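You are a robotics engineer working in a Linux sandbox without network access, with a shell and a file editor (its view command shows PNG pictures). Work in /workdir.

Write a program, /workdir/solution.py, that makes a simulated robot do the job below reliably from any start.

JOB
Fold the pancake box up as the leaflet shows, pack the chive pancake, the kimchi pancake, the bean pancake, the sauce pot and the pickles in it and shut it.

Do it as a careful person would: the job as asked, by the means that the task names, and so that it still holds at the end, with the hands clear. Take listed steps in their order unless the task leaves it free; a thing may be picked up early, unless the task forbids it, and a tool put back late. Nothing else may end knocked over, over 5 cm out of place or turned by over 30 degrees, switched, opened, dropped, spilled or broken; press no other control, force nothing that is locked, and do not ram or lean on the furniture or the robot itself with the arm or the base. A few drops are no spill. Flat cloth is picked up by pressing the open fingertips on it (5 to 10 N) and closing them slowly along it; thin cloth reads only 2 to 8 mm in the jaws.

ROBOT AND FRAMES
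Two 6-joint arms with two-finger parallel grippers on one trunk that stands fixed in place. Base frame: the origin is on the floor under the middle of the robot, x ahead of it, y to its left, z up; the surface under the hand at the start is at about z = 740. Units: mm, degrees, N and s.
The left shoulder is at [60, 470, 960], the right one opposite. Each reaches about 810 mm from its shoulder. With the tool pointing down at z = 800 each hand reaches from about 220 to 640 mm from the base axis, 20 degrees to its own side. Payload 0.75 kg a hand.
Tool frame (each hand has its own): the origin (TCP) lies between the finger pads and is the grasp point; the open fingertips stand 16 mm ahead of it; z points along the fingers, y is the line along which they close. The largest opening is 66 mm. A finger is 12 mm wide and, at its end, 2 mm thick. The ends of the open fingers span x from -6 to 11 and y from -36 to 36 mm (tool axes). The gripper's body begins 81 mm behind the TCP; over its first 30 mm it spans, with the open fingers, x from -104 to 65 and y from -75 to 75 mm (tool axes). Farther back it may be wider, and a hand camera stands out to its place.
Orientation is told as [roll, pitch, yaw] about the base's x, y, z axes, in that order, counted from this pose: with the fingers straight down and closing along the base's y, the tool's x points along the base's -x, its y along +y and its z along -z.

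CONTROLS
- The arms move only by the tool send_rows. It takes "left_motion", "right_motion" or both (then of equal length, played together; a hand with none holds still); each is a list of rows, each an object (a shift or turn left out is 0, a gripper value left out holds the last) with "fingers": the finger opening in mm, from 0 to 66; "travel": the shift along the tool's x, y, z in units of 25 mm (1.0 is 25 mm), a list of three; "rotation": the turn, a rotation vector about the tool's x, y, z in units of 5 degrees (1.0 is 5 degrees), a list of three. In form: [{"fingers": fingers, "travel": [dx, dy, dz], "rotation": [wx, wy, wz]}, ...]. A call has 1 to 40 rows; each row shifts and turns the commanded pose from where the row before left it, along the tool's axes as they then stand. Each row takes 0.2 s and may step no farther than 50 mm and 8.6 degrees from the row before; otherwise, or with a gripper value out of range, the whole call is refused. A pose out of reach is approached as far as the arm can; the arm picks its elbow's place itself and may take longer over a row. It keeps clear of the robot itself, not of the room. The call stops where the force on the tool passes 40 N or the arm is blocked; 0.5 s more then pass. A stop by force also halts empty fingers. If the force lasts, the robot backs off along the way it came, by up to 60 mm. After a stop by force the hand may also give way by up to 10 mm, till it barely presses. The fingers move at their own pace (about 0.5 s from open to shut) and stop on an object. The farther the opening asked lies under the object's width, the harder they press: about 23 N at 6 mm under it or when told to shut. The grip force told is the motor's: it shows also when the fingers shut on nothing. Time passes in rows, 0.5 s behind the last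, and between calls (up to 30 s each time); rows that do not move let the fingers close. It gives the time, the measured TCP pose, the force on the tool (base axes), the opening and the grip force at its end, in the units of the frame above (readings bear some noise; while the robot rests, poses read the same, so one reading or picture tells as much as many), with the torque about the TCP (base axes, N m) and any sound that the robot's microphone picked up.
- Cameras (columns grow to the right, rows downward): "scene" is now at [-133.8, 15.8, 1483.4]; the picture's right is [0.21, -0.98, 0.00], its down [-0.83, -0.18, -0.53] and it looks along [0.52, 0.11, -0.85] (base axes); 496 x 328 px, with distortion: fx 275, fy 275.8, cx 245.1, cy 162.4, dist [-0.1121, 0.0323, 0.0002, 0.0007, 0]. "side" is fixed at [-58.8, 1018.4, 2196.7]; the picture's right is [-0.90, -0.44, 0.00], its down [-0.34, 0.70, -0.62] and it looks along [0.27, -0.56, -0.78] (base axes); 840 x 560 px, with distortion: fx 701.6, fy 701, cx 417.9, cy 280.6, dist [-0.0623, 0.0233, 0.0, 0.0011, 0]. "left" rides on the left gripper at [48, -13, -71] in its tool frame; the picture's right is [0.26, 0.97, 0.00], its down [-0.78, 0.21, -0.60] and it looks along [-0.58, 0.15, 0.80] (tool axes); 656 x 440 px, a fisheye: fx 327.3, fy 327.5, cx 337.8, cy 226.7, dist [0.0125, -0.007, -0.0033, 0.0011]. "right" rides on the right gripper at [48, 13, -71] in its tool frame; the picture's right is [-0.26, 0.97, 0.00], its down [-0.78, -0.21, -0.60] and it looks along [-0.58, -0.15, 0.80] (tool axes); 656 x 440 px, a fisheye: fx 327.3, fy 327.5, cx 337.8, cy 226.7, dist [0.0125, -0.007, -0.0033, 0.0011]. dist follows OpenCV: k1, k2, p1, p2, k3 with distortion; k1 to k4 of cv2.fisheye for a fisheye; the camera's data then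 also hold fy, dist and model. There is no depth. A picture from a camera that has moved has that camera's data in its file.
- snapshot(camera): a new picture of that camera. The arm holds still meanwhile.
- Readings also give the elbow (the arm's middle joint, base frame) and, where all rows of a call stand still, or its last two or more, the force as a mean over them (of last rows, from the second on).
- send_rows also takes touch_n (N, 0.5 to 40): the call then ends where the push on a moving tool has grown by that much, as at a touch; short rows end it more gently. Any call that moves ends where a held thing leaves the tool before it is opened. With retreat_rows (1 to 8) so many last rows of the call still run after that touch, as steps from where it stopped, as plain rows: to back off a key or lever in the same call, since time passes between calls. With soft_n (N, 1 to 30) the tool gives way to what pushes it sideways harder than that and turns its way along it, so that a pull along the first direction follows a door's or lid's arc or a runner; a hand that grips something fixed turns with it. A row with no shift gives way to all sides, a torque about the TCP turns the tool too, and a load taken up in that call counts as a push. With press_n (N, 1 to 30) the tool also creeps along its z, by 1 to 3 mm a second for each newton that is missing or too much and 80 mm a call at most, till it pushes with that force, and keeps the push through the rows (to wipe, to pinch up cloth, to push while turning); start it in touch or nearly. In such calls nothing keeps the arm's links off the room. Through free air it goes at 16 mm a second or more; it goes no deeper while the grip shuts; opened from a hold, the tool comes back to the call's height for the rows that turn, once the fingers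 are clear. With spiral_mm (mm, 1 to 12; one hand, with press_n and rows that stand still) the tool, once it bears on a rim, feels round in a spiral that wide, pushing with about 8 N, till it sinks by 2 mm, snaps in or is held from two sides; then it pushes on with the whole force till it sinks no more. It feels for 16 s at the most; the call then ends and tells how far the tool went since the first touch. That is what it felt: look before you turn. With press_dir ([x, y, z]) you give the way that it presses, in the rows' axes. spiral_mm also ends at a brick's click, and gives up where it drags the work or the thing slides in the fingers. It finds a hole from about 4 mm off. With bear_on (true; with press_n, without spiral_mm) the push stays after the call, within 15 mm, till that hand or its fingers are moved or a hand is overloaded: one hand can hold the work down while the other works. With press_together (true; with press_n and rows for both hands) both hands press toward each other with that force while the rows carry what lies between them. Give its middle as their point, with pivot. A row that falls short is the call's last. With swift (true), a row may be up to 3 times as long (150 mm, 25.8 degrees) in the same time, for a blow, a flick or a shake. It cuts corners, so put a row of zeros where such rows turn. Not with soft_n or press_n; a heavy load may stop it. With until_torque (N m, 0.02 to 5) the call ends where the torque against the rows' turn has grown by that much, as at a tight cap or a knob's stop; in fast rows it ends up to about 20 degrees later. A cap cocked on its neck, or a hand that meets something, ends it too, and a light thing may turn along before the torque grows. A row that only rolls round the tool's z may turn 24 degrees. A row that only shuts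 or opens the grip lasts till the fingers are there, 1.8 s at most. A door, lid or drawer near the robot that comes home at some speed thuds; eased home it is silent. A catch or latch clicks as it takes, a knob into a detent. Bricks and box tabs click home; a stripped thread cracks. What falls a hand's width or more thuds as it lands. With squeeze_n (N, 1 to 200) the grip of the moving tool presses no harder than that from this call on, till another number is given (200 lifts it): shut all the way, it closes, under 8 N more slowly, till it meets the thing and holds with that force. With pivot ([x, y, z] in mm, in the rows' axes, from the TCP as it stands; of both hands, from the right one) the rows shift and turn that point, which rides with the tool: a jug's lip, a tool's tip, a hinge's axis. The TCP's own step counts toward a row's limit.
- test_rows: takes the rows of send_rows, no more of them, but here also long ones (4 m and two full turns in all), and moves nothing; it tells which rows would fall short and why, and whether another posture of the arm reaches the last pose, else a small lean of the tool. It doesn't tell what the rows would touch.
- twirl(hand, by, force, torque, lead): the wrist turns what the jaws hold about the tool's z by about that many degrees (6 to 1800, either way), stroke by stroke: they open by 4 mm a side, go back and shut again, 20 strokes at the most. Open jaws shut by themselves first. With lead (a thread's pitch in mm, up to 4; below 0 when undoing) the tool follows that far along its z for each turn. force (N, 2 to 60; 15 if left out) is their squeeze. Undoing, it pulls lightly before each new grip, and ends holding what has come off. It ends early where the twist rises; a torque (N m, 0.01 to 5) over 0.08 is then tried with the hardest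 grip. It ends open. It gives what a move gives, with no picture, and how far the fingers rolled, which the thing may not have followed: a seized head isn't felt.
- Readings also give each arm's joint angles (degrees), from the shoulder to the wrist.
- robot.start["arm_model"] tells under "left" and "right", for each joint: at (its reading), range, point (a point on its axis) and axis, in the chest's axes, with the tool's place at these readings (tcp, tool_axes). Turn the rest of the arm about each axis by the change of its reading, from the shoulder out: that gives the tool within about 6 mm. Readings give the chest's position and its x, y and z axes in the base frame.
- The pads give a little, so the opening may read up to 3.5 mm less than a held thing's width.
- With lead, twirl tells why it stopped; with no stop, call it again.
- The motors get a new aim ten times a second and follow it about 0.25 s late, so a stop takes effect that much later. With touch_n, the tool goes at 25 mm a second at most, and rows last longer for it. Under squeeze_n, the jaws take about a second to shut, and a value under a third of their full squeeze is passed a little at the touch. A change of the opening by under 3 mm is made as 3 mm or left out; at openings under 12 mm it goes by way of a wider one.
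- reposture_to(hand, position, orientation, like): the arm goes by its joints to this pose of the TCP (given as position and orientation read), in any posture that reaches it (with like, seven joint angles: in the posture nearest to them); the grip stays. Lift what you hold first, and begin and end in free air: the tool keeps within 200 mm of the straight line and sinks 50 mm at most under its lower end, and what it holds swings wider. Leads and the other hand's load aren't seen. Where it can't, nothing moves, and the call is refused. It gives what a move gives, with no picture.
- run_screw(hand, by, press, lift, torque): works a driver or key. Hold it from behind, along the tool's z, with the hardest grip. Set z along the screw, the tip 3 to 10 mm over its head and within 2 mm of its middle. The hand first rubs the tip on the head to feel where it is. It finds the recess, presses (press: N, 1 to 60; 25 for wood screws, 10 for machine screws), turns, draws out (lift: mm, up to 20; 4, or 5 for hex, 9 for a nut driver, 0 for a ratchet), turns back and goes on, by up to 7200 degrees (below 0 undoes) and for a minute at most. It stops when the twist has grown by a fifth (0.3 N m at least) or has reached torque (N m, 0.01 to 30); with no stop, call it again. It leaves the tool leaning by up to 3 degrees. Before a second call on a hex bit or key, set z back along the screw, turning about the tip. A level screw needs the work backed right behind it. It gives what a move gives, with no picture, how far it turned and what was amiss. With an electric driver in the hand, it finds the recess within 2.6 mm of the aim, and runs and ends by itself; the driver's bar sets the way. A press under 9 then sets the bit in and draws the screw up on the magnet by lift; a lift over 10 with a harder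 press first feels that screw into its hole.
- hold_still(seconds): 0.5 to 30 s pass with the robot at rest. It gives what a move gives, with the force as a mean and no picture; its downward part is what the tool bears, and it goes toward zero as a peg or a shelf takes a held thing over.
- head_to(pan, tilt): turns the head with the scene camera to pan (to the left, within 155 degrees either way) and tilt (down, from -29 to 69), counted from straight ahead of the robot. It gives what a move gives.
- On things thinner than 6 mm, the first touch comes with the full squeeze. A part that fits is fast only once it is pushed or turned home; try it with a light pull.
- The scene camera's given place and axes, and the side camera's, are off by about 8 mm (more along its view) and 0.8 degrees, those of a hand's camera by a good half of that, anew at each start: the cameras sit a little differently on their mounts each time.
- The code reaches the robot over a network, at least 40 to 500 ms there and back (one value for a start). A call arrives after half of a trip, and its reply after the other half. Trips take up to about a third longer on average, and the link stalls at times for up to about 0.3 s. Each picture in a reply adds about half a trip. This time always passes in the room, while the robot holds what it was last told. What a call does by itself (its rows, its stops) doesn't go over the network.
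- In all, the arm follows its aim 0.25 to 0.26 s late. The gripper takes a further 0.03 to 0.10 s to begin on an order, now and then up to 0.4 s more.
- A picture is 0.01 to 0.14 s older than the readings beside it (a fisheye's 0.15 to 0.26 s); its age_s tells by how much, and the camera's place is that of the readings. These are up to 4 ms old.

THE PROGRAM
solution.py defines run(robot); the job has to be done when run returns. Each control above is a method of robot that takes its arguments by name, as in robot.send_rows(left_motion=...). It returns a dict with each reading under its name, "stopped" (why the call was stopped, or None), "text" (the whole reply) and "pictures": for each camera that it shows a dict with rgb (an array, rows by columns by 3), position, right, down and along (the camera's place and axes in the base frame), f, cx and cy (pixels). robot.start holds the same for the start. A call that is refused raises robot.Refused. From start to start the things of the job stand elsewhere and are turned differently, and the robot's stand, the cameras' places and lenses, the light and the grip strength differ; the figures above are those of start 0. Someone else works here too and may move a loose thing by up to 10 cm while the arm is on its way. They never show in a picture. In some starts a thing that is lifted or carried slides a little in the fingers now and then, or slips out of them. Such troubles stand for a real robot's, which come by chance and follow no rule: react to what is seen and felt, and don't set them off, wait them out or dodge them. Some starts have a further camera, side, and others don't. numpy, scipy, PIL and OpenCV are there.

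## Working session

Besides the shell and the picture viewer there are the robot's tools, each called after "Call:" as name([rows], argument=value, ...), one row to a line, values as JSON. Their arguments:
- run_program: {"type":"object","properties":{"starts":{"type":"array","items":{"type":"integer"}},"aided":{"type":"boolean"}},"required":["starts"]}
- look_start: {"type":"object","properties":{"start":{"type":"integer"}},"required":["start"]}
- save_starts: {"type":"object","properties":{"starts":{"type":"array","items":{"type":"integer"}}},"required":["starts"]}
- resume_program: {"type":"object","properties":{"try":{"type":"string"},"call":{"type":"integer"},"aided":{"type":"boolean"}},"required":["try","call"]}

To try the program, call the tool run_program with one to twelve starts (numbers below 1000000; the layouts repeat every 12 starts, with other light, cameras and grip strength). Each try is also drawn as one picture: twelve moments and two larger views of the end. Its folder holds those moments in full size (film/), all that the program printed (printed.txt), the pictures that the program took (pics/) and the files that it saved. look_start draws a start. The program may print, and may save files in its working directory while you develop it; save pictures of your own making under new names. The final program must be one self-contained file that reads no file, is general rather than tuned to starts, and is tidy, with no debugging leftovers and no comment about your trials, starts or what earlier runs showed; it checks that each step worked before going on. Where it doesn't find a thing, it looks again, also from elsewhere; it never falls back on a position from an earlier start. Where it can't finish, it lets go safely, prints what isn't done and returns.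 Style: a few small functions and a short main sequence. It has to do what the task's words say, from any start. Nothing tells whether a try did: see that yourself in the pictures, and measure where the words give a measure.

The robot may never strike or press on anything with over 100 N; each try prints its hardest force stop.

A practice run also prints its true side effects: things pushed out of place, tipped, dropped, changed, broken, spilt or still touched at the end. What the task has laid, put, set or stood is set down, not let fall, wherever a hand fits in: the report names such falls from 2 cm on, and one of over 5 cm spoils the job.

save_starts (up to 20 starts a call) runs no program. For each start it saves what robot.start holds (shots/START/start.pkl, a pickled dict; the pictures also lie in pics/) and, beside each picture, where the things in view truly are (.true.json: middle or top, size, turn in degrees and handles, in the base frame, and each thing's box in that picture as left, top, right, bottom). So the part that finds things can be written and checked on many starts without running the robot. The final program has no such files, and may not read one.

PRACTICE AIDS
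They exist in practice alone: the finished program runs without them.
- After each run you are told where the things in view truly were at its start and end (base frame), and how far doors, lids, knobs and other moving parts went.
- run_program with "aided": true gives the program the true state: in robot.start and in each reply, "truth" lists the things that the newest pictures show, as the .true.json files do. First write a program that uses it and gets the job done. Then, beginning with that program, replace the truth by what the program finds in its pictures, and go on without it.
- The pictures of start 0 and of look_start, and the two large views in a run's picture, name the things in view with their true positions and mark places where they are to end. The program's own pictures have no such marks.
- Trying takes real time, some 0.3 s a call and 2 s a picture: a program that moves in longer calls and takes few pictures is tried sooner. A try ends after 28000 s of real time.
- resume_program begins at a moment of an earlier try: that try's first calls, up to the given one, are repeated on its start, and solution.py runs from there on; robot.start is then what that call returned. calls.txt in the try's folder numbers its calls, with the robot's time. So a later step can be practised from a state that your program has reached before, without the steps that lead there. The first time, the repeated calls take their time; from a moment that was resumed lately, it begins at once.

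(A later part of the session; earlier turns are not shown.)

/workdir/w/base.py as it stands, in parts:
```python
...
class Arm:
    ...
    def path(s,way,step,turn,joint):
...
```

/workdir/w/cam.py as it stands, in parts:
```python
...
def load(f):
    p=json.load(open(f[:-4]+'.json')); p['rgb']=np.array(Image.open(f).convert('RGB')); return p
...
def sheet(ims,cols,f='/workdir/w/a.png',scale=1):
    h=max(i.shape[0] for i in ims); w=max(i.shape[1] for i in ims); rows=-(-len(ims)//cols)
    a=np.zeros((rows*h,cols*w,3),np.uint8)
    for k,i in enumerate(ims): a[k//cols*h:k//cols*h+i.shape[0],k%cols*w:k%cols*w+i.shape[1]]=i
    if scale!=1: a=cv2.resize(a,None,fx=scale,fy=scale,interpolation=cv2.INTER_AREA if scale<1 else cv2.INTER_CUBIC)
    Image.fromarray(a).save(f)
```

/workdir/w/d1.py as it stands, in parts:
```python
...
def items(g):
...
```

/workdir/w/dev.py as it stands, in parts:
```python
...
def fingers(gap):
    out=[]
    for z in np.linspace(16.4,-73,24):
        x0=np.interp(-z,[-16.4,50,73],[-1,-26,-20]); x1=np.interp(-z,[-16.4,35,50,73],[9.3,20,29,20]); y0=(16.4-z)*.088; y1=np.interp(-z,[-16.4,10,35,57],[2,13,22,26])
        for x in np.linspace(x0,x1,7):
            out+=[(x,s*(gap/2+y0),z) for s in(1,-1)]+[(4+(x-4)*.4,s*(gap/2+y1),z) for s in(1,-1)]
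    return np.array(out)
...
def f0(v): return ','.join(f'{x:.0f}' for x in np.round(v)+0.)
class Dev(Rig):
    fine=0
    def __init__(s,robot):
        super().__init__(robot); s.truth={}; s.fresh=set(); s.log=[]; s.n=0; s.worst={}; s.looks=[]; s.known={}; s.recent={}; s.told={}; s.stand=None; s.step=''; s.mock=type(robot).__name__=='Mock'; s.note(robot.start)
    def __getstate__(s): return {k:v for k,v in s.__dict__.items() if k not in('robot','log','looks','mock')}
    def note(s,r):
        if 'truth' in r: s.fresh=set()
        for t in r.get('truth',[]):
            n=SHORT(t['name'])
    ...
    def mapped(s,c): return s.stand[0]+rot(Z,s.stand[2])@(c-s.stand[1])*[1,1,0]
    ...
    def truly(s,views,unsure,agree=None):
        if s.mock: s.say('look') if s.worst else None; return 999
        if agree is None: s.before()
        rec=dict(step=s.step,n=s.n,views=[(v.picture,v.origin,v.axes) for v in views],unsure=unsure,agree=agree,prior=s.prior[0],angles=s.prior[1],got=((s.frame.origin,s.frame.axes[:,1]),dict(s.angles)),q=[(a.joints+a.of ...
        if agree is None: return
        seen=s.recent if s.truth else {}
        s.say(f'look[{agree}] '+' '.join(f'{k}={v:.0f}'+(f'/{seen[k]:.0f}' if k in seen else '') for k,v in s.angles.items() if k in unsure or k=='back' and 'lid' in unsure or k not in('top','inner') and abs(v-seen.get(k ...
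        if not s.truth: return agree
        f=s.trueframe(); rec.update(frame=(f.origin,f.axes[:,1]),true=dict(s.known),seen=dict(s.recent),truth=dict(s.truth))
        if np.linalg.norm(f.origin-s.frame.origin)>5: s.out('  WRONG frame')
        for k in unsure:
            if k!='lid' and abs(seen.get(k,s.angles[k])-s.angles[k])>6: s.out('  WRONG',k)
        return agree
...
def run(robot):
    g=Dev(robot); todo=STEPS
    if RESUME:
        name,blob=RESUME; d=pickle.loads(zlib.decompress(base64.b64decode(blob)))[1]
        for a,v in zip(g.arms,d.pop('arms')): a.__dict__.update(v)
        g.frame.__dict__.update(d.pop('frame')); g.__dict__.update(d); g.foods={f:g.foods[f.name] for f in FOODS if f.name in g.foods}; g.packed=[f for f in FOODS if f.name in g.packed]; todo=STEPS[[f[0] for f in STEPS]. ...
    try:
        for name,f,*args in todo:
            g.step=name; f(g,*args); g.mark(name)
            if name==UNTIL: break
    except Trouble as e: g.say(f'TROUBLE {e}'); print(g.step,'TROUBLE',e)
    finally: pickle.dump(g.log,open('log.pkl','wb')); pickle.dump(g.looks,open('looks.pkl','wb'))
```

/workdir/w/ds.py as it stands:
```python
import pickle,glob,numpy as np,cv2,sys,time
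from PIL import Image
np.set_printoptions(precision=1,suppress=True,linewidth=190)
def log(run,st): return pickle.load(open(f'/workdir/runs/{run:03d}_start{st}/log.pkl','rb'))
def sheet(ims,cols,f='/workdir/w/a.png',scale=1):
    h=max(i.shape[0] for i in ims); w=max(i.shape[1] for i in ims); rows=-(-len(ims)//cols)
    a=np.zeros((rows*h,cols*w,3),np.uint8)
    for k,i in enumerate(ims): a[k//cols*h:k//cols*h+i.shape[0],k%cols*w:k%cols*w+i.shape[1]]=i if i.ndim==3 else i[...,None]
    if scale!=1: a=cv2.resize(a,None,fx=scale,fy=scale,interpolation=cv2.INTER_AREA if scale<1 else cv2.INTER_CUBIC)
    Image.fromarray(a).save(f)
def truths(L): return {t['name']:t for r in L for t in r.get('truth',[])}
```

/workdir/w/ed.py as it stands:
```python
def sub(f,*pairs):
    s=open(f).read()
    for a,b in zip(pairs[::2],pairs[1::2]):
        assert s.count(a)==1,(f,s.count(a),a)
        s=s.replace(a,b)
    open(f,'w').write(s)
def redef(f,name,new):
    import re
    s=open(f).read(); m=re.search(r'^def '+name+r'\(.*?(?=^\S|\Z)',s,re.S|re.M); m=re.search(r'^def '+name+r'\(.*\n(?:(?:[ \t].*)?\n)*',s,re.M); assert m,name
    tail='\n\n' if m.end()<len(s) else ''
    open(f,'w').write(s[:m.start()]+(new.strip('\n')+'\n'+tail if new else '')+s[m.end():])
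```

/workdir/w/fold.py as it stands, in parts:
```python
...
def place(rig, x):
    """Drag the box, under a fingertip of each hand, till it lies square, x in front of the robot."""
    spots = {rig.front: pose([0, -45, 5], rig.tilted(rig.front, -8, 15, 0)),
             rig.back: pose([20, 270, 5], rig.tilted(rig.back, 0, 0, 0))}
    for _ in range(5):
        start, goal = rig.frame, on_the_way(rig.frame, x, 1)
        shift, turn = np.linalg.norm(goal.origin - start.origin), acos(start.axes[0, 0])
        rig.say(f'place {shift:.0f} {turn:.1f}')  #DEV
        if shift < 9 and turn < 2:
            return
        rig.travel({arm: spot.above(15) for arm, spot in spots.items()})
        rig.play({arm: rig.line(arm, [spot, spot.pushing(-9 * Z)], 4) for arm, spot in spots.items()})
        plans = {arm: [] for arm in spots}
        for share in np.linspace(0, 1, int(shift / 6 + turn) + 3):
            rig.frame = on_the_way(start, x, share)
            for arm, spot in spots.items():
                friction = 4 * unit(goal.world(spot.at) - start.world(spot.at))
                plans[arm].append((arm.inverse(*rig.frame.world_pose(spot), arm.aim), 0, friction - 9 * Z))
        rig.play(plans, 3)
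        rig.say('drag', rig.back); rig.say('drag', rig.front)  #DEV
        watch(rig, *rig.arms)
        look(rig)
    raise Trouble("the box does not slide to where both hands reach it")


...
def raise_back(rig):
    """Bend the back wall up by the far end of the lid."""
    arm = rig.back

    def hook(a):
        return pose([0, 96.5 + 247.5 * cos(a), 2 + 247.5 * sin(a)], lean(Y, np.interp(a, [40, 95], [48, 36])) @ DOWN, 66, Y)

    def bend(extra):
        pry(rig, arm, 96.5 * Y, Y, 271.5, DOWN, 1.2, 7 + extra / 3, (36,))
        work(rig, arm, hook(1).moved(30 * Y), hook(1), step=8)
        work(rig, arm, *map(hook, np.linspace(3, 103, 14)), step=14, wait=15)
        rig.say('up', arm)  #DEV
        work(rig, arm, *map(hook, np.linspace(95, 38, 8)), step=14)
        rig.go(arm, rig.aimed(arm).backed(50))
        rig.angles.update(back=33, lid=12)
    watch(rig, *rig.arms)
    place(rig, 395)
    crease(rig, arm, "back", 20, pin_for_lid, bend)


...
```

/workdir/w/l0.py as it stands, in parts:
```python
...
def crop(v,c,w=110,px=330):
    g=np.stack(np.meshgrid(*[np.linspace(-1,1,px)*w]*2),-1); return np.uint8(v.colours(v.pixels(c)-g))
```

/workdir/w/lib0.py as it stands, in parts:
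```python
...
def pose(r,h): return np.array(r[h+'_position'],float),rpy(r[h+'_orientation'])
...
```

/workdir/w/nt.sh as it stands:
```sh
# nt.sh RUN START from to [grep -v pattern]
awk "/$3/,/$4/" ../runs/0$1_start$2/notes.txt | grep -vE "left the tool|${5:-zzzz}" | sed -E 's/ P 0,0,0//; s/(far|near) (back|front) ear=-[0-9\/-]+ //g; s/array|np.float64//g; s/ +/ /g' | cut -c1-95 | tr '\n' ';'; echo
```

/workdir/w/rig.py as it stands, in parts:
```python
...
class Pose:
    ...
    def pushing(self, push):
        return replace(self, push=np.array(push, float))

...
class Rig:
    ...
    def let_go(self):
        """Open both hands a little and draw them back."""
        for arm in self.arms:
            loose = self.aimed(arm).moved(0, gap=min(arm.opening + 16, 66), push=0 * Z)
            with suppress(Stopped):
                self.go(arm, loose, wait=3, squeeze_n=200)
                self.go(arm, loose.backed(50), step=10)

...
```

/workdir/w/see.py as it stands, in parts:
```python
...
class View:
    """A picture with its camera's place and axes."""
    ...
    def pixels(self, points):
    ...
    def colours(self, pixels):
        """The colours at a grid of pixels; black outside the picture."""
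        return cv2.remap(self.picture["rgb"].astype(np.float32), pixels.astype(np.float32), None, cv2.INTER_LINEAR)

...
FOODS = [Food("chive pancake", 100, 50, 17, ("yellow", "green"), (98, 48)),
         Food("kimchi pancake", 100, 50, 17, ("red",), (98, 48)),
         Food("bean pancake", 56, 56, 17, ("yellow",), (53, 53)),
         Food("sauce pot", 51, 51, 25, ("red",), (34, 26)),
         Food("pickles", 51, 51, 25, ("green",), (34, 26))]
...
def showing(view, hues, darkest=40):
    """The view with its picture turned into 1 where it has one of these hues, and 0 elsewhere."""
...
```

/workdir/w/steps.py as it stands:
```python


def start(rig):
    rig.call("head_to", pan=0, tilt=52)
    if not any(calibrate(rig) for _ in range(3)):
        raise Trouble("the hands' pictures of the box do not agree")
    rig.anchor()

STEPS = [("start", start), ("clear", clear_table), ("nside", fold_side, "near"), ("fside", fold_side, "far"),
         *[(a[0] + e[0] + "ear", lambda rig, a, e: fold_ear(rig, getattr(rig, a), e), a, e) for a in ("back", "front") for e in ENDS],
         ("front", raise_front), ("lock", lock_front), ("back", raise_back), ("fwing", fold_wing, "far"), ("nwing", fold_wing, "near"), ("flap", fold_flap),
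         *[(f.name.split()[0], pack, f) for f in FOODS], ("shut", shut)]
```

```bash
cd /workdir/w; export OMP_NUM_THREADS=1 OPENBLAS_NUM_THREADS=1; sh nt.sh 47 110 "== pickles" "== shut"; python3 - <<'E'
from ds import *
L=log(47,110)
for r in L:
    if r['step']=='shut' and 'truth' in r and 't' in r:
        T={t['name'][12:]:t for t in r['truth']}; b=T.get('')
        print(r['n'],*[f"{k.replace(' ','')[:9]}={t['now']:.0f}" for k,t in T.items() if 'now' in t and any(w in k for w in('lid','back wall'))],b and (b['centre'],b['yaw']),np.round(r['right_position']),np.round(r['right_force']))
E
```

```text
630 == pickles t=1621 box -4,2,1,0;635 look[216] back=13 lid=21/17;673 at140 e 1,3,1 F -4,7,2 g66;680 low e -1,2,-3 P 0,0,-3 F 1,-1,3 g0;683 look[83] ;686 fork e 0,-1,2 F 0,0,2 g52;693 push e 0,4,6 P 0,6,0 F 7,1,-2 g33;695 in e 0,2,1 P 0,5,-2 F 1,-3,4 g36;699 press e -4,-2,-7 P 0,0,-10 F 3,4,10 g52;705 look[134] back=88 lid=94/94 flap=90/86;706 == shut t=1774;
631 rightlidw=98 lid=17 backwall=16 lidflap=58 ([348.0, -49.0, 755.0], 16.0) [ 336.  -60. 1007.] [-0. -0. -4.]
632 lidflap=58 rightlidw=98 lid=17 leftlidwi=98 ([348.0, -49.0, 755.0], 16.0) [ 380. -206. 1034.] [9. 6. 2.]
633 lidflap=58 rightlidw=98 lid=17 leftlidwi=98 ([348.0, -49.0, 755.0], 16.0) [ 380. -206. 1034.] [8. 5. 2.]
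636 lidflap=58 rightlidw=98 lid=17 ([348.0, -49.0, 755.0], 16.0) [ 380. -206. 1034.] [8. 6. 2.]
637 lidflap=58 rightlidw=98 lid=17 ([348.0, -49.0, 755.0], 16.0) [ 380. -206. 1034.] [7. 7. 1.]
638 lidflap=58 rightlidw=98 lid=17 ([348.0, -49.0, 755.0], 16.0) [ 380. -206. 1034.] [8. 6. 2.]
639 lidflap=58 rightlidw=98 lid=17 ([348.0, -49.0, 755.0], 16.0) [ 380. -206. 1034.] [7. 6. 1.]
640 lidflap=58 rightlidw=98 lid=17 ([348.0, -49.0, 755.0], 16.0) [ 380. -206. 1034.] [8. 6. 1.]
641 lidflap=58 rightlidw=98 ([348.0, -49.0, 755.0], 16.0) [ 380. -206. 1034.] [8. 7. 2.]
642 lidflap=58 ([348.0, -49.0, 755.0], 16.0) [ 380. -206. 1034.] [8. 6. 2.]
643 lidflap=58 ([348.0, -49.0, 755.0], 16.0) [ 380. -206. 1034.] [7. 6. 2.]
644 lidflap=58 ([348.0, -49.0, 755.0], 16.0) [ 380. -206. 1034.] [8. 5. 1.]
645 lidflap=58 ([348.0, -49.0, 755.0], 16.0) [ 380. -206. 1034.] [7. 6. 1.]
646 lidflap=58 ([348.0, -49.0, 755.0], 16.0) [ 380. -206. 1034.] [7. 6. 2.]
647 lidflap=58 ([348.0, -49.0, 755.0], 16.0) [ 380. -206. 1034.] [8. 6. 2.]
648 lidflap=58 ([348.0, -49.0, 755.0], 16.0) [ 377. -219. 1031.] [8. 5. 2.]
649 lidflap=58 ([348.0, -49.0, 755.0], 16.0) [ 375. -234. 1027.] [8. 6. 3.]
650 lidflap=58 rightlidw=98 ([348.0, -49.0, 755.0], 16.0) [ 373. -248. 1022.] [7. 3. 2.]
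651 lidflap=58 rightlidw=98 ([348.0, -49.0, 755.0], 16.0) [ 370. -264. 1019.] [7. 3. 1.]
652 lidflap=58 rightlidw=98 ([348.0, -49.0, 755.0], 16.0) [ 367. -279. 1013.] [8. 2. 1.]
653 lidflap=58 rightlidw=98 ([348.0, -49.0, 755.0], 16.0) [ 364. -294. 1010.] [6. 0. 0.]
654 lidflap=58 rightlidw=98 ([348.0, -49.0, 755.0], 16.0) [ 359. -309. 1004.] [6. 0. 1.]
655 lidflap=58 rightlidw=98 ([348.0, -49.0, 755.0], 16.0) [ 354. -324. 1000.] [ 6. -1. -0.]
656 lidflap=58 rightlidw=98 lid=17 ([348.0, -49.0, 755.0], 16.0) [ 354. -325.  920.] [ 0. -2.  2.]
657 lidflap=58 rightlidw=98 lid=17 ([348.0, -49.0, 755.0], 16.0) [ 352. -325.  898.] [0. 0. 3.]
658 lidflap=58 rightlidw=98 lid=17 ([348.0, -49.0, 755.0], 16.0) [ 355. -297.  874.] [-3. -2.  2.]
659 lidflap=58 rightlidw=98 lid=17 ([348.0, -49.0, 755.0], 16.0) [ 359. -273.  864.] [-1.  0. -4.]
660 lidflap=58 rightlidw=98 lid=18 ([348.0, -49.0, 755.0], 16.0) [ 361. -256.  889.] [ 0. -1. -5.]
661 lidflap=58 rightlidw=98 lid=22 ([348.0, -49.0, 755.0], 16.0) [ 362. -236.  914.] [ 0. -1. -4.]
662 lidflap=58 rightlidw=98 lid=24 ([348.0, -49.0, 755.0], 16.0) [ 361. -213.  934.] [ 1. -1. -3.]
663 lidflap=58 rightlidw=98 lid=27 ([348.0, -49.0, 755.0], 16.0) [ 361. -188.  950.] [ 0. -1. -5.]
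664 lidflap=58 lid=30 rightlidw=98 ([348.0, -49.0, 755.0], 16.0) [ 363. -157.  963.] [-5. -4.  1.]
665 lidflap=58 lid=33 rightlidw=98 ([348.0, -49.0, 755.0], 16.0) [ 362. -128.  971.] [-4. -5.  0.]
666 lidflap=58 lid=36 rightlidw=98 ([348.0, -49.0, 755.0], 16.0) [362. -98. 975.] [-4. -5. -1.]
667 lidflap=58 lid=38 rightlidw=98 ([348.0, -49.0, 755.0], 16.0) [364. -68. 974.] [-4. -5.  1.]
668 lidflap=58 lid=38 rightlidw=98 ([348.0, -49.0, 755.0], 16.0) [363. -51. 970.] [-4. -4. -0.]
669 lidflap=58 lid=38 rightlidw=98 ([348.0, -49.0, 755.0], 16.0) [363. -32. 965.] [-4. -6.  1.]
670 lidflap=58 lid=38 rightlidw=98 ([348.0, -49.0, 755.0], 16.0) [363. -17. 959.] [-5. -6.  2.]
671 lidflap=58 lid=38 rightlidw=98 ([348.0, -49.0, 755.0], 16.0) [364.  -1. 950.] [-3. -5.  0.]
672 lidflap=58 lid=42 rightlidw=98 ([348.0, -49.0, 755.0], 16.0) [363.  12. 939.] [-4. -5.  2.]
673 lidflap=58 lid=49 rightlidw=98 ([348.0, -49.0, 755.0], 16.0) [363.  25. 926.] [-4. -6.  2.]
674 lidflap=58 lid=49 rightlidw=98 leftlidwi=98 ([348.0, -49.0, 755.0], 16.0) [363.  25. 926.] [-4. -6.  2.]
675 lidflap=58 lid=49 rightlidw=98 leftlidwi=98 ([348.0, -49.0, 755.0], 16.0) [363.  25. 926.] [-4. -6.  1.]
676 lidflap=58 lid=57 rightlidw=98 leftlidwi=98 ([348.0, -49.0, 755.0], 16.0) [363.  33. 907.] [-4. -6.  3.]
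677 lidflap=58 lid=63 rightlidw=98 leftlidwi=98 ([348.0, -49.0, 755.0], 16.0) [363.  40. 892.] [-1. -0.  4.]
678 lidflap=58 lid=68 rightlidw=98 leftlidwi=98 ([347.0, -49.0, 755.0], 16.0) [363.  38. 872.] [1. 2. 3.]
679 lidflap=58 lid=71 rightlidw=98 leftlidwi=98 ([347.0, -49.0, 755.0], 16.0) [365.  32. 855.] [2. 1. 3.]
680 lidflap=58 lid=73 rightlidw=98 leftlidwi=98 ([347.0, -49.0, 755.0], 16.0) [365.  31. 846.] [2. 1. 3.]
681 lid=73 lidflap=58 rightlidw=98 leftlidwi=98 ([347.0, -49.0, 755.0], 16.0) [365.  31. 846.] [1. 0. 3.]
682 lid=73 lidflap=58 rightlidw=98 leftlidwi=98 ([347.0, -49.0, 755.0], 16.0) [365.  30. 846.] [0. 1. 3.]
684 lidflap=58 lid=73 rightlidw=98 leftlidwi=98 ([347.0, -49.0, 755.0], 16.0) [365.  30. 846.] [0. 1. 3.]
685 lidflap=58 lid=73 rightlidw=98 leftlidwi=98 ([347.0, -49.0, 755.0], 16.0) [365.  30. 846.] [1. 1. 3.]
686 lidflap=58 lid=73 rightlidw=98 leftlidwi=98 ([347.0, -49.0, 755.0], 16.0) [365.  30. 846.] [1. 0. 3.]
687 lidflap=58 lid=71 rightlidw=98 leftlidwi=98 ([347.0, -49.0, 755.0], 16.0) [375.  -7. 861.] [ 4.  6. -4.]
688 lidflap=58 lid=71 backwall=91 leftlidwi=98 rightlidw=98 ([347.0, -49.0, 755.0], 16.0) [388. -65. 854.] [ 5.  4. -4.]
689 lidflap=58 backwall=91 lid=71 leftlidwi=98 ([347.0, -49.0, 755.0], 16.0) [ 402. -126.  850.] [ 5.  4. -3.]
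690 lidflap=58 backwall=91 lid=72 leftlidwi=98 ([347.0, -49.0, 755.0], 16.0) [ 405. -146.  811.] [1. 1. 3.]
691 backwall=91 lidflap=58 lid=72 leftlidwi=98 ([347.0, -49.0, 755.0], 16.0) [ 402. -118.  786.] [-4. -4.  3.]
692 backwall=86 lidflap=90 lid=76 leftlidwi=98 ([348.0, -49.0, 755.0], 16.0) [ 405. -121.  785.] [-2. -5.  1.]
693 backwall=86 lidflap=106 lid=76 leftlidwi=98 ([348.0, -49.0, 755.0], 16.0) [ 405. -121.  785.] [-3. -6.  3.]
694 backwall=86 lidflap=102 lid=79 leftlidwi=97 ([348.0, -49.0, 755.0], 16.0) [ 405. -121.  785.] [-1. -3.  1.]
695 backwall=87 lidflap=96 lid=84 leftlidwi=97 ([347.0, -49.0, 755.0], 16.0) [ 405. -121.  785.] [-2. -4.  3.]
696 backwall=87 lidflap=91 lid=84 leftlidwi=97 ([347.0, -49.0, 755.0], 16.0) [ 404. -120.  785.] [-2. -2.  1.]
697 backwall=87 lidflap=90 lid=88 leftlidwi=97 ([347.0, -48.0, 755.0], 16.0) [ 404. -120.  785.] [-1. -1.  2.]
698 backwall=88 lidflap=87 lid=93 leftlidwi=97 ([347.0, -48.0, 755.0], 16.0) [ 404. -120.  785.] [-0.  0.  1.]
699 backwall=89 lidflap=86 lid=94 leftlidwi=97 ([347.0, -48.0, 755.0], 16.0) [ 404. -120.  785.] [ 0. -1.  1.]
700 backwall=88 lidflap=86 lid=94 leftlidwi=97 ([347.0, -48.0, 755.0], 16.0) [ 404. -120.  832.] [ 5.  3. -5.]
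701 backwall=88 lid=94 lidflap=86 leftlidwi=97 ([347.0, -48.0, 755.0], 16.0) [ 404. -117. 1006.] [ 0.  0. -4.]
702 lidflap=86 lid=94 rightlidw=98 backwall=88 ([347.0, -48.0, 755.0], 16.0) [ 373. -208. 1035.] [-6. -5. -2.]
703 lidflap=86 lid=94 rightlidw=98 leftlidwi=97 ([347.0, -48.0, 755.0], 16.0) [ 373. -207. 1035.] [-1. -1. -0.]
```

```bash
cd /workdir/w
for s in 123 124 120 121 128; do echo "$s: $(grep -E 'place|drag' ../runs/048_start$s/notes.txt | sed -E 's/ P [-0-9,]+//; s/ F [-0-9,]+ g[0-9]+//; s/^[0-9]+ //' | head -22 | tr '\n' ';')"; done; sh nt.sh 48 124 "== nside" "TROUBLE" "place|drag"
```

```text
123: place 38 17.1;drag e 0,5,-2 box -6,-2,10,0;drag e 1,-2,-1 box -6,-2,10,0;place 7 10.3;drag e -1,3,-2 box -4,-2,6,0;drag e -4,-1,-1 box -4,-2,6,0;place 4 6.2;drag e -2,1,-2 box -2,-3,4,0;drag e -2,-3,0 box -2,-3,4,0;place 3 3.7;drag e -2,3,-2 box 1,-1,2,0;drag e 1,-1,0 box 1,-1,2,0;place 1 2.3 box 1,-2,0,0;drag e -2,1,-2 box 0,-2,1,0;drag e -1,-3,0 box 0,-2,1,0;
124: place 62 22.1;drag e -1,1,-2 box 6,-6,5,0;drag e 5,-6,0 box 6,-6,5,0;place 8 4.8;drag e -1,2,-2 box 3,-2,1,0;drag e 0,-3,0 box 3,-2,1,0;place 3 0.8;place 98 2.4;drag e -5,5,-2 box 13,-1,-1,0;drag e 1,-7,0 box 13,-1,-1,0;place 12 1.2;drag e -4,3,-2;drag e -3,-3,0;place 0 0.2;
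120: place 115 14.0;drag e -4,-1,-2 box -2,-11,2,0;drag e 1,-3,-2 box -2,-11,2,0;place 11 2.1;drag e -3,0,-2 box 1,-2,1,0;drag e -1,-3,-2 box 1,-2,1,0;place 3 0.7;place 97 2.3 box 1,2,0,0;drag e -4,4,-2 box 15,-1,-1,0;drag e -1,-5,-2 box 15,-1,-1,0;place 14 1.3;drag e -3,4,-2 box 2,1,0,0;drag e -2,-3,-1 box 2,1,0,0;place 2 0.3;place 27 2.4;drag e 0,2,-2;drag e 1,-3,-2;place 1 0.4;place 3 0.3;place 6 0.0;place 3 0.3;place 6 2.3 box 3,-3,1,0;
121: place 82 8.7;drag e -2,2,-3 box 2,-5,3,0;drag e 3,-4,0 box 2,-5,3,0;place 4 2.0;place 100 1.7 box 0,2,0,0;drag e -4,3,-3 box 12,-1,0,0;drag e 2,-6,-1 box 12,-1,0,0;place 12 0.5;drag e -4,0,-3;drag e -1,-3,-1;place 0 0.0;place 26 2.6;drag e 1,0,-3 box -4,2,1,0;drag e -2,0,-1 box -4,2,1,0;place 3 0.2;place 2 0.5;place 2 0.0;place 6 0.3;place 7 0.6 box 2,-3,0,0;place 8 1.2 box -1,-2,1,0;
128: place 44 10.5;drag e 1,2,-2 box 2,-4,2,0;drag e 3,-3,-1 box 2,-4,2,0;place 3 2.2;drag e -1,1,-2 box 0,-2,0,0;drag e -1,-2,-1 box 0,-2,0,0;place 1 0.6;place 97 2.7 box 1,3,0,0;drag e -4,6,-2 box 12,1,-1,0;drag e 0,-4,-1 box 12,1,-1,0;place 12 0.8;drag e -5,4,-1;drag e -2,-2,-1;place 1 0.3;place 28 2.3;drag e 1,5,-2 box -4,3,0,0;drag e -4,3,-1 box -4,3,0,0;place 5 1.1;place 4 0.9;place 6 0.2 box 4,4,1,0;place 2 0.1;place 3 0.1;
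136 == nside t=288;146 look[278] near back ear=-23/-36;154 look[290] near back ear=-22/-36;160 look[157] near back ear=-22/-36;165 in e 1,3,1 P -17,0,-2 F 11,2,5 g66;166 lift e -1,5,-2 P -17,0,1 F 7,5,1 g66;168 in e -2,2,1 P -17,0,-2 F 8,3,8 g66;169 lift e -45,-22,-13 P -17,0,-3 F -9,6,3 g66 box -2,0,2,0;175 arc e -19,4,-13 P -4,0,-8 F -2,1,2 g30 box -2,0,2,0;176 held e -19,4,-13 P -4,0,-8 F 1,0,2 g30 box -2,0,2,0;180 look[135] far side=72/0 far back ear=-21/0; WRONG far side;184 arc e -14,3,-13 P -4,0,-8 F 1,1,4 g31;185 held e -14,3,-13 P -4,0,-8 F 2,0,3 g31;189 look[140] far side=76/0 far back ear=-22/0; WRONG far side;195 arc e -16,1,-12 P -3,0,-8 F 1,0,7 g30;196 held e -16,1,-12 P -3,0,-8 F 1,0,6 g30;200 look[140] far side=75/0 far back ear=-22/0; WRONG far side;205 arc e -14,3,-11 P -3,0,-9 F -1,2,8 g29;206 held e -14,3,-11 P -3,0,-9 F -2,2,9 g29;210 look[145] far side=0/0 far back ear=-22/0;214 in e 1,3,1 P -17,0,-2 F 9,1,7 g66;215 lift e -2,4,-2 P -17,0,1 F 9,5,1 g66 box -1,-2,2,0;217 in e -2,2,1 P -17,0,-2 F 8,4,8 g66 box -1,-2,2,0;218 lift e -48,-21,-13 P -17,0,-3 F -8,5,3 g66 box -2,-2,3,0;223 arc e -15,0,-14 P -4,0,-8 F 1,-1,2 g30 box -2,-2,3,0;224 held e -15,0,-14 P -4,0,-8 F 1,0,2 g30 box -2,-2,3,0;228 look[130] far side=3/3 far back ear=-22/0;228 TROUBLE the box's far side does not stay folded;
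```

```bash
cd /workdir/w; export OMP_NUM_THREADS=1 OPENBLAS_NUM_THREADS=1; cat > ly.py <<'E'
from ds import *
import os
for run in eval(sys.argv[1]):
  for d in sorted(glob.glob(f'../runs/{run:03d}_start*')):
    s=int(d.split('start')[1])
    if not os.path.exists(d+'/log.pkl'): continue
    L=log(run,s); N={int(l.split()[0]):l.split() for l in open(d+'/notes.txt') if l[0].isdigit() and l.split()[1] in('in','lift')}; o=[]; st=None
    for i,r in enumerate(L):
        if r['n'] in N and r['step'] in sys.argv[2].split(','):
            sense=s%12 in(7,10); n={'nside':'left side' if sense else 'right side','fside':'right side' if sense else 'left side','front':'front wall','back':'back wall'}[r['step']]
            a=lambda r:next((f"{t['now']:.0f}" for t in r['truth'] if t['name'][12:]==n),'?'); w=N[r['n']]
            o.append((f"\n   {r['step']}: " if r['step']!=st else '')+(f"in {w[3]} F{w[7]}" if w[1]=='in' else f"lift {w[3]} {a(r)}>{a(L[i+1])};")); st=r['step']
    print(run,s,*o)
E
python3 ly.py 45,48 nside,fside
```

```text
45 101 
   nside: in 1,0,2 F-15,2,4 lift -1,1,-2 31>11; 
   fside: in 1,5,1 F10,3,6 lift 3,6,-2 31>9;
45 103 
   nside: in 1,0,1 F-12,-1,1 lift 4,2,0 34>10; 
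   fside: in 2,2,0 F9,2,4 lift 1,4,0 34>13;
45 104 
   nside: in 0,-1,2 F-12,0,2 lift 0,0,0 0>0; in 41,12,10 F4,-5,-5 lift 39,17,8 -0>-0; in 42,12,10 F2,-3,-5 lift 39,16,7 -0>-0; in 0,-3,2 F-10,0,-1 lift 5,0,1 34>12; 
   fside: in 2,3,2 F11,3,9 lift 0,0,1 0>0; in 2,4,2 F8,5,7 lift 3,6,-4 28>8;
45 106 
   nside: in -5,-2,0 F-13,1,0 lift 35,20,4 4>4; in 5,2,1 F-11,0,1 lift 12,3,3 47>22; 
   fside: in 0,4,0 F9,4,5 lift -1,6,0 34>12;
45 108 
   nside: in 1,2,0 F-13,0,2 lift -1,2,-2 31>11; 
   fside: in 0,4,1 F14,0,4 lift 1,6,-2 32>10;
45 110 
   nside: in 1,0,1 F-11,-2,0 lift -1,0,0 34>14; 
   fside: in 1,3,0 F10,3,5 lift 0,4,1 36>12;
48 120 
   nside: in 2,4,1 F-10,-4,-1 lift 5,5,-2 4>1; in 7,8,1 F-9,-1,0 lift 5,8,-4 30>12; 
   fside: in 0,5,0 F11,2,4 lift -3,7,-3 3>0; in -3,4,1 F8,3,6 lift -3,5,0 34>11;
48 121 
   nside: in 0,0,0 F-13,1,3 lift 6,2,-2 4>1; in 8,3,1 F-11,0,1 lift 6,3,-2 33>14; 
   fside: in 0,2,0 F10,3,5 lift -1,4,-4 3>0; in -1,2,0 F7,6,6 lift -43,-22,-12 6>6;
48 123
48 124 
   nside: in 2,2,1 F-11,-1,0 lift 6,3,0 6>1; in 7,5,1 F-7,-4,-3 lift 11,6,0 41>18; 
   fside: in 1,3,1 F11,2,5 lift -1,5,-2 4>0; in -2,2,1 F8,3,8 lift -45,-22,-13 0>0; in 1,3,1 F9,1,7 lift -2,4,-2 4>0; in -2,2,1 F8,4,8 lift -48,-21,-13 1>1;
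48 128 
   nside: in 0,0,2 F-12,-3,0 lift 8,3,0 6>1; in 8,3,1 F-7,-5,-2 lift 13,7,1 44>20; 
   fside: in 1,4,1 F11,2,6 lift -2,6,-3 3>0; in -2,4,1 F8,5,8 lift -1,5,-3 29>9;
48 129
```

```bash
cd /workdir/w; mkdir -p bak48; cp core.py rig.py box.py see.py eyes.py fold.py pack.py main.py dev.py steps.py bak48/; cat t6.py | head -30; ls -t t*.py | head -3; head -40 t8.py; sed -n 85,104p bak45/fold.py
```

```text
from t4 import *
for st in eval('np.r_['+sys.argv[1]+']'):
    V,T=load(st); o=[str(st)]; t=time.time()
    for f in FOODS:
        c,y=T[f.name]; R=[spot(v,f) for v in V[1:]]; r=R[16+NAMES.index(f.name)]
        e=[np.linalg.norm(q[0]-c) for q in R if q]
        o+=[f'| {len(e)} max{max(e,default=0):.0f}',f'{r[2]:.1f} far{max([np.linalg.norm(v.origin-c) for v,q in zip(V[1:],R) if q]):.0f}'+(f' {(r[1]-y+90)%180-90:.0f}' if f.length>60 else '') if r else 'NONE']
    print(*o,f'{(time.time()-t)/105:.2f}')
t8.py
t7.py
t6.py
from t4 import *
for st in range(12,24):
    V,T=load(st); p=table_top(V[0]); print(p.min(0)[:2],p.max(0)[:2],len(p),end='; ')

def prying(hinge, out, length, axes, lift, push):
    """Poses that press an open finger on a flat panel's edge, lift it by friction, and let it go."""
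    def finger(reach, z, slope, inward=0, upward=0):
        return pose(hinge + reach * out + (z + heel(axes)) * Z, lean(out, slope) @ axes, 66, out, upward * Z - inward * out)
    r = length - 1
    return ([finger(r + 7, 10, 10), finger(r + 6, 0, 10, 0, -3), finger(r, 0, 10, 0.4 * push, -3), finger(r, 0, 12, push, -2)],
            [finger(r * cos(a), r * sin(a), 12 + a / 3, push, lift * min(a / 18, 1) - push * sin(a)) for a in range(6, 37, 6)],
            [finger(r * cos(25), r * sin(25), 20, 0.6 * push), finger(r, r * sin(12), 20), finger(r + 7, r * sin(12), 20)])


def pry(rig, arm, *panel):
    """Bend a flat panel just enough that a fingertip fits under it."""
    touch, lift, release = prying(*panel)
    rig.approach(arm, touch[0])
    for _ in range(3):
        work(rig, arm, *touch[1:], step=2)
        rig.say('in', arm)  #DEV
        work(rig, arm, *lift, step=5, wait=3)
        rig.say('lift', arm)  #DEV
```

```bash
cd /workdir/w; cat l0.py l3.py; cat t4.py | head -20
```

```text
from ds import *
for f in('core','rig','box','see','eyes'): exec(compile(open(f+'.py').read(),f+'.py','exec'))
def looks(run,st):
    K=pickle.load(open(f'../runs/{run:03d}_start{st}/looks.pkl','rb'))
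    for k in K: k['views']=[View(*v) for v in k['views']]; k['prior']=Frame(*k['prior']); k['frame']=Frame(*k['frame']) if 'frame' in k else k['prior']
    return {k['n']:k for k in K}
def crop(v,c,w=110,px=330):
    g=np.stack(np.meshgrid(*[np.linspace(-1,1,px)*w]*2),-1); return np.uint8(v.colours(v.pixels(c)-g))
from l0 import *
class G: pass
from multiprocessing import Pool
def one(a):
  run,st=a; out=[]; E=[]; C=[]
  for n,k in looks(run,st).items():
    if k.get('agree') is None or len(sys.argv)>3 and not eval(sys.argv[3]): continue
    g=G(); g.frame,g.angles=k['prior'],dict(k['angles']); V=k['views']; t=time.time(); U=k['unsure']
    c=examine(g,V,U); f=k['frame']; e=np.r_[f.local(g.frame.origin)[:2],atan(*(g.frame.axes[:,0]@f.axes)[1::-1])]; seen=k.get('seen',{}); E.append(e); C.append(c//len(V))
    bad=[m for m,v in g.angles.items() if m not in('top','inner') and seen.get(m,0)>-5 and abs(v-seen.get(m,v))>(3 if m in U else 7)]
    if bad or (abs(e)>[2.5,2.5,1]).any() or c<50*len(V): out.append(f"{st} {n} {k['step']} {c} {e} "+' '.join(f'{m}={g.angles[m]:.0f}/{seen[m]:.0f}' for m in bad))
  return '\n'.join(out[:9]+[f'{st} n={len(E)} bad={len(out)} mean {np.mean(E,0)} sd {np.std(E,0)} agree {sorted(C)[:4]}']) if E else ''
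print(*Pool(2).map(one,[(int(sys.argv[1]),s) for s in eval('np.r_['+sys.argv[2]+']')]),sep='\n')
from t1 import *
CAL=pickle.load(open('cal42.pkl','rb'))
NAMES=['chive pancake','sauce pot','kimchi pancake','pickles','bean pancake']
def load(st,run=42):
    L=log(run,st); arms,S=shots(L); v,o,y=CAL[st]; T=truths(L); b=T['pancake box']
    V=[s[1].moved(v[24:30]) if s[0] is None else true_view(s,v[(k:=12*(s[0].name=='right')):k+6],v[k+6:k+12]) for s in S]
    dy=atan(-y[0],y[1])-b['yaw']
    return V,{n:(o+rot(Z,dy)@(np.array(T[n]['centre'])-b['centre'])*[1,1,0],T[n]['yaw']+dy) for n in NAMES}
if __name__=='__main__':
    ims=[]
    D=[load(st) for st in range(12,24)]
    for i,n in enumerate(NAMES):
        for V,T in D:
            v=V[17+i]; c=v.pixels(T[n][0]+12*Z); g=np.stack(np.meshgrid(*[np.linspace(-1,1,150)*(125 if i in(0,2) else 85)]*2),-1)
            ims.append(np.uint8(v.colours(c-g)))
    sheet(ims,12)
```

```bash
cd /workdir/w; export OMP_NUM_THREADS=1 OPENBLAS_NUM_THREADS=1; python3 - <<'E'
from ed import *
# dev: compressed pictures of every hand view
sub('dev.py',"views=[(v.picture,v.origin,v.axes) for v in views]","views=[small(v) for v in views]",
"class Dev(Rig):","""def small(v): return {**v.picture,'rgb':cv2.imencode('.jpg',v.picture['rgb'],[cv2.IMWRITE_JPEG_QUALITY,94,cv2.IMWRITE_JPEG_SAMPLING_FACTOR,0x111111])[1]},v.origin,v.axes
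_hand_view=hand_view
def hand_view(rig,arm):
    v=_hand_view(rig,arm)
    if rig.step in('clear','chive','kimchi','bean','sauce','pickles'): rig.views.append(dict(n=rig.n,step=rig.step,arm=arm.name,view=small(v),true={k:(rig.mapped(np.array(t['centre'])),t['yaw']+rig.stand[2],t['centre'][2]) for k,t in rig.truth.items() if 'box' not in t['name']}))
    return v
class Dev(Rig):""",
"s.looks=[];","s.looks=[]; s.views=[];","not in('robot','log','looks','mock')","not in('robot','log','looks','mock','views')",
"pickle.dump(g.looks,open('looks.pkl','wb'))","pickle.dump(g.looks,open('looks.pkl','wb')); pickle.dump(g.views,open('views.pkl','wb'))",
"print(g.step,'TROUBLE',e)","print(g.step,'TROUBLE',e); g.let_go()")
sub('l0.py',"[View(*v) for v in k['views']]","[big(v) for v in k['views']]","def looks(","""def big(v): return View(v[0] if v[0]['rgb'].ndim==3 else {**v[0],'rgb':cv2.imdecode(v[0]['rgb'],1)},*v[1:])
def views(run,st): return {k['n']:{**k,'view':big(k['view'])} for k in pickle.load(open(f'../runs/{run:03d}_start{st}/views.pkl','rb'))}
def looks(""")
sub('fold.py',"pose([0, -45, 5]","pose([0, -45, 3.5]","pose([20, 270, 5]","pose([20, 270, 3]","spot.pushing(-9 * Z)","spot.pushing(-13 * Z)",
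"friction = 4 * unit","friction = 6.5 * unit","friction - 9 * Z","friction - 13 * Z",
"""    for _ in range(5):
        start, goal""","""    for _ in range(8):
        start, goal""")
E
python3 mk.py steps.py until=nside
```

```text
(no output)
```

Call:
run_program(starts=[129,123], aided=true)

```text
start 129: the program ran to its end; ended at 138 s after 68 calls; force stops 0; side effects: none; picture: runs/049_start129/film.png
truly, at the start (base frame, mm): pancake box middle [436.0, -33.0, 741.0], turned -178.0 degrees; chive pancake middle [446.0, 453.0, 748.0], turned 38.0 degrees; pancake box inside top [436.0, -35.0, 743.0], turned -178.0 degrees; kimchi pancake middle [381.0, 316.0, 748.0], turned -70.0 degrees; bean pancake middle [661.0, 312.0, 748.0], turned -113.0 degrees; sauce pot middle [382.0, -463.0, 752.0], turned 18.0 degrees; pickles middle [627.0, -411.0, 752.0], turned -41.0 degrees; pancake box inner wall middle [432.0, 142.0, 741.0], turned to 0.0 degrees (shut 90.0, open 0.0); pancake box wall top middle [432.0, 115.0, 741.0], turned to -0.0 degrees (shut 90.0, open 0.0); pancake box right front ear middle [308.0, 86.0, 741.0], turned to -0.0 degrees (shut 90.0, open 0.0); pancake box front wall middle [433.0, 88.0, 741.0], turned to -0.0 degrees (shut 90.0, open 0.0); pancake box right back ear middle [314.0, -157.0, 741.0], turned to 0.0 degrees (shut 90.0, open 0.0); pancake box right side middle [311.0, -36.0, 741.0], turned to 0.0 degrees (shut 90.0, open 0.0); pancake box back wall middle [440.0, -154.0, 741.0], turned to -0.0 degrees (shut 90.0, open 0.0); pancake box right lid wing middle [327.0, -276.0, 741.0], turned to 0.0 degrees (shut 90.0, open 0.0); pancake box left front ear middle [558.0, 93.0, 741.0], turned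 to -0.0 degrees (shut 90.0, open 0.0)
truly, at the end (base frame, mm): pancake box middle [436.0, -33.0, 741.0], turned -178.0 degrees; chive pancake middle [446.0, 453.0, 748.0], turned 38.0 degrees; pancake box inside top [436.0, -35.0, 743.0], turned -178.0 degrees; kimchi pancake middle [381.0, 316.0, 748.0], turned -70.0 degrees; bean pancake middle [661.0, 312.0, 748.0], turned -113.0 degrees; sauce pot middle [382.0, -463.0, 752.0], turned 18.0 degrees; pickles middle [627.0, -411.0, 752.0], turned -41.0 degrees; pancake box front wall middle [433.0, 88.0, 741.0], turned to -0.0 degrees (shut 90.0, open 0.0); pancake box wall top middle [432.0, 115.0, 741.0], turned to -0.0 degrees (shut 90.0, open 0.0); pancake box inner wall middle [432.0, 142.0, 741.0], turned to 0.0 degrees (shut 90.0, open 0.0); pancake box right back ear middle [314.0, -157.0, 741.0], turned to 0.0 degrees (shut 90.0, open 0.0); pancake box right lid wing middle [327.0, -276.0, 741.0], turned to 0.0 degrees (shut 90.0, open 0.0); pancake box right front ear middle [308.0, 86.0, 741.0], turned to -0.0 degrees (shut 90.0, open 0.0); pancake box left front ear middle [558.0, 93.0, 741.0], turned to -0.0 degrees (shut 90.0, open 0.0); pancake box right side middle [311.0, -36.0, 741.0], turned to 0.0 degrees (shut 90.0, open 0.0); pancake box back wall middle [440.0, -154.0, 741.0], turned to -0.0 degrees (shut 90.0, open 0.0)
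truly, parts that move: pancake box inner wall turns from 90 (shut) to 0 (open) degrees: 0 at the start, 0 to 0 on the way, 0 at the end; pancake box wall top turns from 90 (shut) to 0 (open) degrees: -0 at the start, -0 to -0 on the way, -0 at the end; pancake box right front ear turns from 90 (shut) to 0 (open) degrees: -0 at the start, -0 to -0 on the way, -0 at the end; pancake box front wall turns from 90 (shut) to 0 (open) degrees: -0 at the start, -0 to -0 on the way, -0 at the end; pancake box right back ear turns from 90 (shut) to 0 (open) degrees: 0 at the start, 0 to 0 on the way, 0 at the end; pancake box right side turns from 90 (shut) to 0 (open) degrees: 0 at the start, 0 to 0 on the way, 0 at the end; pancake box back wall turns from 90 (shut) to 0 (open) degrees: -0 at the start, -0 to -0 on the way, -0 at the end; pancake box right lid wing turns from 90 (shut) to 0 (open) degrees: 0 at the start, 0 to 0 on the way, 0 at the end
clear TROUBLE the sauce pot is not to be seen

start 123: the program ran to its end; ended at 279 s after 135 calls; force stops 0; side effects: jeon box is still touched; picture: runs/049_start123/film.png
truly, at the start (base frame, mm): pancake box middle [418.0, 6.0, 741.0], turned 163.0 degrees; chive pancake middle [301.0, 305.0, 748.0], turned 146.0 degrees; pancake box inside top [418.0, 5.0, 743.0], turned 163.0 degrees; kimchi pancake middle [561.0, 275.0, 748.0], turned -29.0 degrees; bean pancake middle [443.0, 357.0, 748.0], turned -170.0 degrees; sauce pot middle [567.0, -487.0, 752.0], turned -56.0 degrees; pickles middle [318.0, -473.0, 752.0], turned 46.0 degrees; pancake box lid middle [349.0, -219.0, 741.0], turned to 0.0 degrees (shut 90.0, open 0.0); pancake box back wall middle [383.0, -109.0, 741.0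], turned to -0.0 degrees (shut 90.0, open 0.0); pancake box right front ear middle [335.0, 160.0, 741.0], turned to -0.0 degrees (shut 90.0, open 0.0); pancake box right side middle [298.0, 44.0, 741.0], turned to 0.0 degrees (shut 90.0, open 0.0); pancake box left lid wing middle [458.0, -257.0, 741.0], turned to 0.0 degrees (shut 90.0, open 0.0); pancake box left back ear middle [503.0, -146.0, 741.0], turned to 0.0 degrees (shut 90.0, open 0.0); pancake box right lid wing middle [237.0, -188.0, 741.0], turned to 0.0 degrees (shut 90.0, open 0.0); pancake box front wall middle [454.0, 122.0, 741.0], turned to -0.0 degrees (shut 90.0, open 0.0); pancake box right back ear middle [263.0, -71.0, 741.0], turned to 0.0 degrees (shut 90.0, open 0.0)
truly, at the end (base frame, mm): pancake box middle [465.0, 5.0, 741.0], turned -178.0 degrees; chive pancake middle [301.0, 305.0, 748.0], turned 146.0 degrees; pancake box inside top [465.0, 4.0, 743.0], turned -178.0 degrees; kimchi pancake middle [561.0, 275.0, 748.0], turned -29.0 degrees; bean pancake middle [443.0, 357.0, 748.0], turned -170.0 degrees; sauce pot middle [567.0, -487.0, 752.0], turned -56.0 degrees; pickles middle [364.0, -516.0, 752.0], turned 23.0 degrees; pancake box right side middle [365.0, 2.0, 766.0], turned to 94.1 degrees (shut 90.0, open 0.0); pancake box front wall middle [461.0, 126.0, 742.0], turned to 0.0 degrees (shut 90.0, open 0.0); pancake box back wall middle [469.0, -115.0, 742.0], turned to 0.0 degrees (shut 90.0, open 0.0); pancake box right front ear middle [343.0, 117.0, 767.0], turned to -39.6 degrees (shut 90.0, open 0.0); pancake box right back ear middle [352.0, -112.0, 767.0], turned to -39.6 degrees (shut 90.0, open 0.0); pancake box wall top middle [460.0, 154.0, 742.0], turned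 to -0.0 degrees (shut 90.0, open 0.0); pancake box left side middle [590.0, 10.0, 742.0], turned to 0.0 degrees (shut 90.0, open 0.0); pancake box inner wall middle [459.0, 180.0, 742.0], turned to -0.0 degrees (shut 90.0, open 0.0); pancake box left front ear middle [586.0, 132.0, 742.0], turned to 0.0 degrees (shut 90.0, open 0.0)
truly, parts that move: pancake box lid turns from 90 (shut) to 0 (open) degrees: 0 at the start, 0 to 0 on the way, -0 at the end; pancake box back wall turns from 90 (shut) to 0 (open) degrees: -0 at the start, -0 to -0 on the way, 0 at the end; pancake box right front ear turns from 90 (shut) to 0 (open) degrees: -0 at the start, -72.1 to -0 on the way, -39.6 at the end; pancake box right side turns from 90 (shut) to 0 (open) degrees: 0 at the start, 0 to 158.8 on the way, 94.1 at the end; pancake box left lid wing turns from 90 (shut) to 0 (open) degrees: 0 at the start, 0 to 0.1 on the way, 0.1 at the end; pancake box left back ear turns from 90 (shut) to 0 (open) degrees: 0 at the start, 0 to 0 on the way, 0 at the end; pancake box right lid wing turns from 90 (shut) to 0 (open) degrees: 0 at the start, 0 to 0.1 on the way, 0.1 at the end; pancake box front wall turns from 90 (shut) to 0 (open) degrees: -0 at the start, -0 to -0 on the way, 0 at the end
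```

```bash
cd /workdir/w; export OMP_NUM_THREADS=1 OPENBLAS_NUM_THREADS=1; ls ../runs | tail -3; sh nt.sh 49 123 "== clear" "== nside"; python3 - <<'E'
from l0 import *
V=views(49,129); f=FOODS[3]; ims=[]
for n,k in V.items():
    v=k['view']; c=k['true']['saucepot'][0]+25*Z; p=v.pixels(c)
    if 20<p[0]<636 and 20<p[1]<420 and np.linalg.norm(v.origin-c)<420:
        print(n,k['arm'],p,np.linalg.norm(v.origin-c).round(),v.colours(p[None,None])[0,0]); ims+=[crop(v,c,60,240),np.uint8(crop(showing(v,f.hues),c,60,240)*255)]
sheet(ims[:12],6)
E
```

```text
048_start129
049_start123
049_start129
86 == clear t=136;88 place 38 17.1;92 drag e 0,1,0 P 6,1,-13 F -14,2,17 g0 box 6,-3,4,0;92 drag e 8,-5,1 P 6,1,-13 F -5,-3,15 g0 box 6,-3,4,0;96 look[302] box 1,-2,0,0;96 place 5 4.0 box 1,-2,0,0;100 drag e 0,0,0 P 6,0,-13 F -15,4,19 g0 box 4,-3,1,0;100 drag e -2,-3,1 P -6,1,-13 F 10,3,9 g0 box 4,-3,1,0;104 look[306] box 1,-2,0,0;104 place 3 0.9 box 1,-2,0,0;110 look[146] ;113 in e 0,-1,0 P 17,0,-2 F -11,-4,-1 g66;114 lift e 7,2,0 P 17,0,1 F -7,-4,-7 g66 box 5,-5,-2,0;116 in e 8,3,1 P 17,0,-2 F -8,-5,-3 g66 box 5,-5,-3,0;117 lift e 12,6,0 P 17,0,-3 F -3,-8,-5 g66 box 5,-6,-3,0;120 arc e -2,-2,1 P 4,0,-8 F -9,6,14 g31 box 5,-5,-3,0;122 held e 0,-2,0 P 5,0,-9 F -8,4,13 g31 box 6,-6,-3,0;126 look[132] near side=83/83 near back ear=-22/-1;129 arc e 1,2,6 P 4,0,-8 F -10,9,19 g31;131 held e 4,2,-1 P 5,0,-12 F -5,3,12 g30;135 look[144] near side=94/94 near back ear=-22/-40;135 == nside t=279;
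36 right [127.4 181.2] 341.0 [236.8 193.9 162.5]
42 right [296.6 204.6] 306.0 [130.3  71.9  49.9]
54 right [205.3  76.9] 274.0 [199.7 143.3 118.3]
57 right [474.8 162.1] 318.0 [30.  23.3 19.7]
60 right [155.3 238.1] 398.0 [34.1 27.4 23.7]
```

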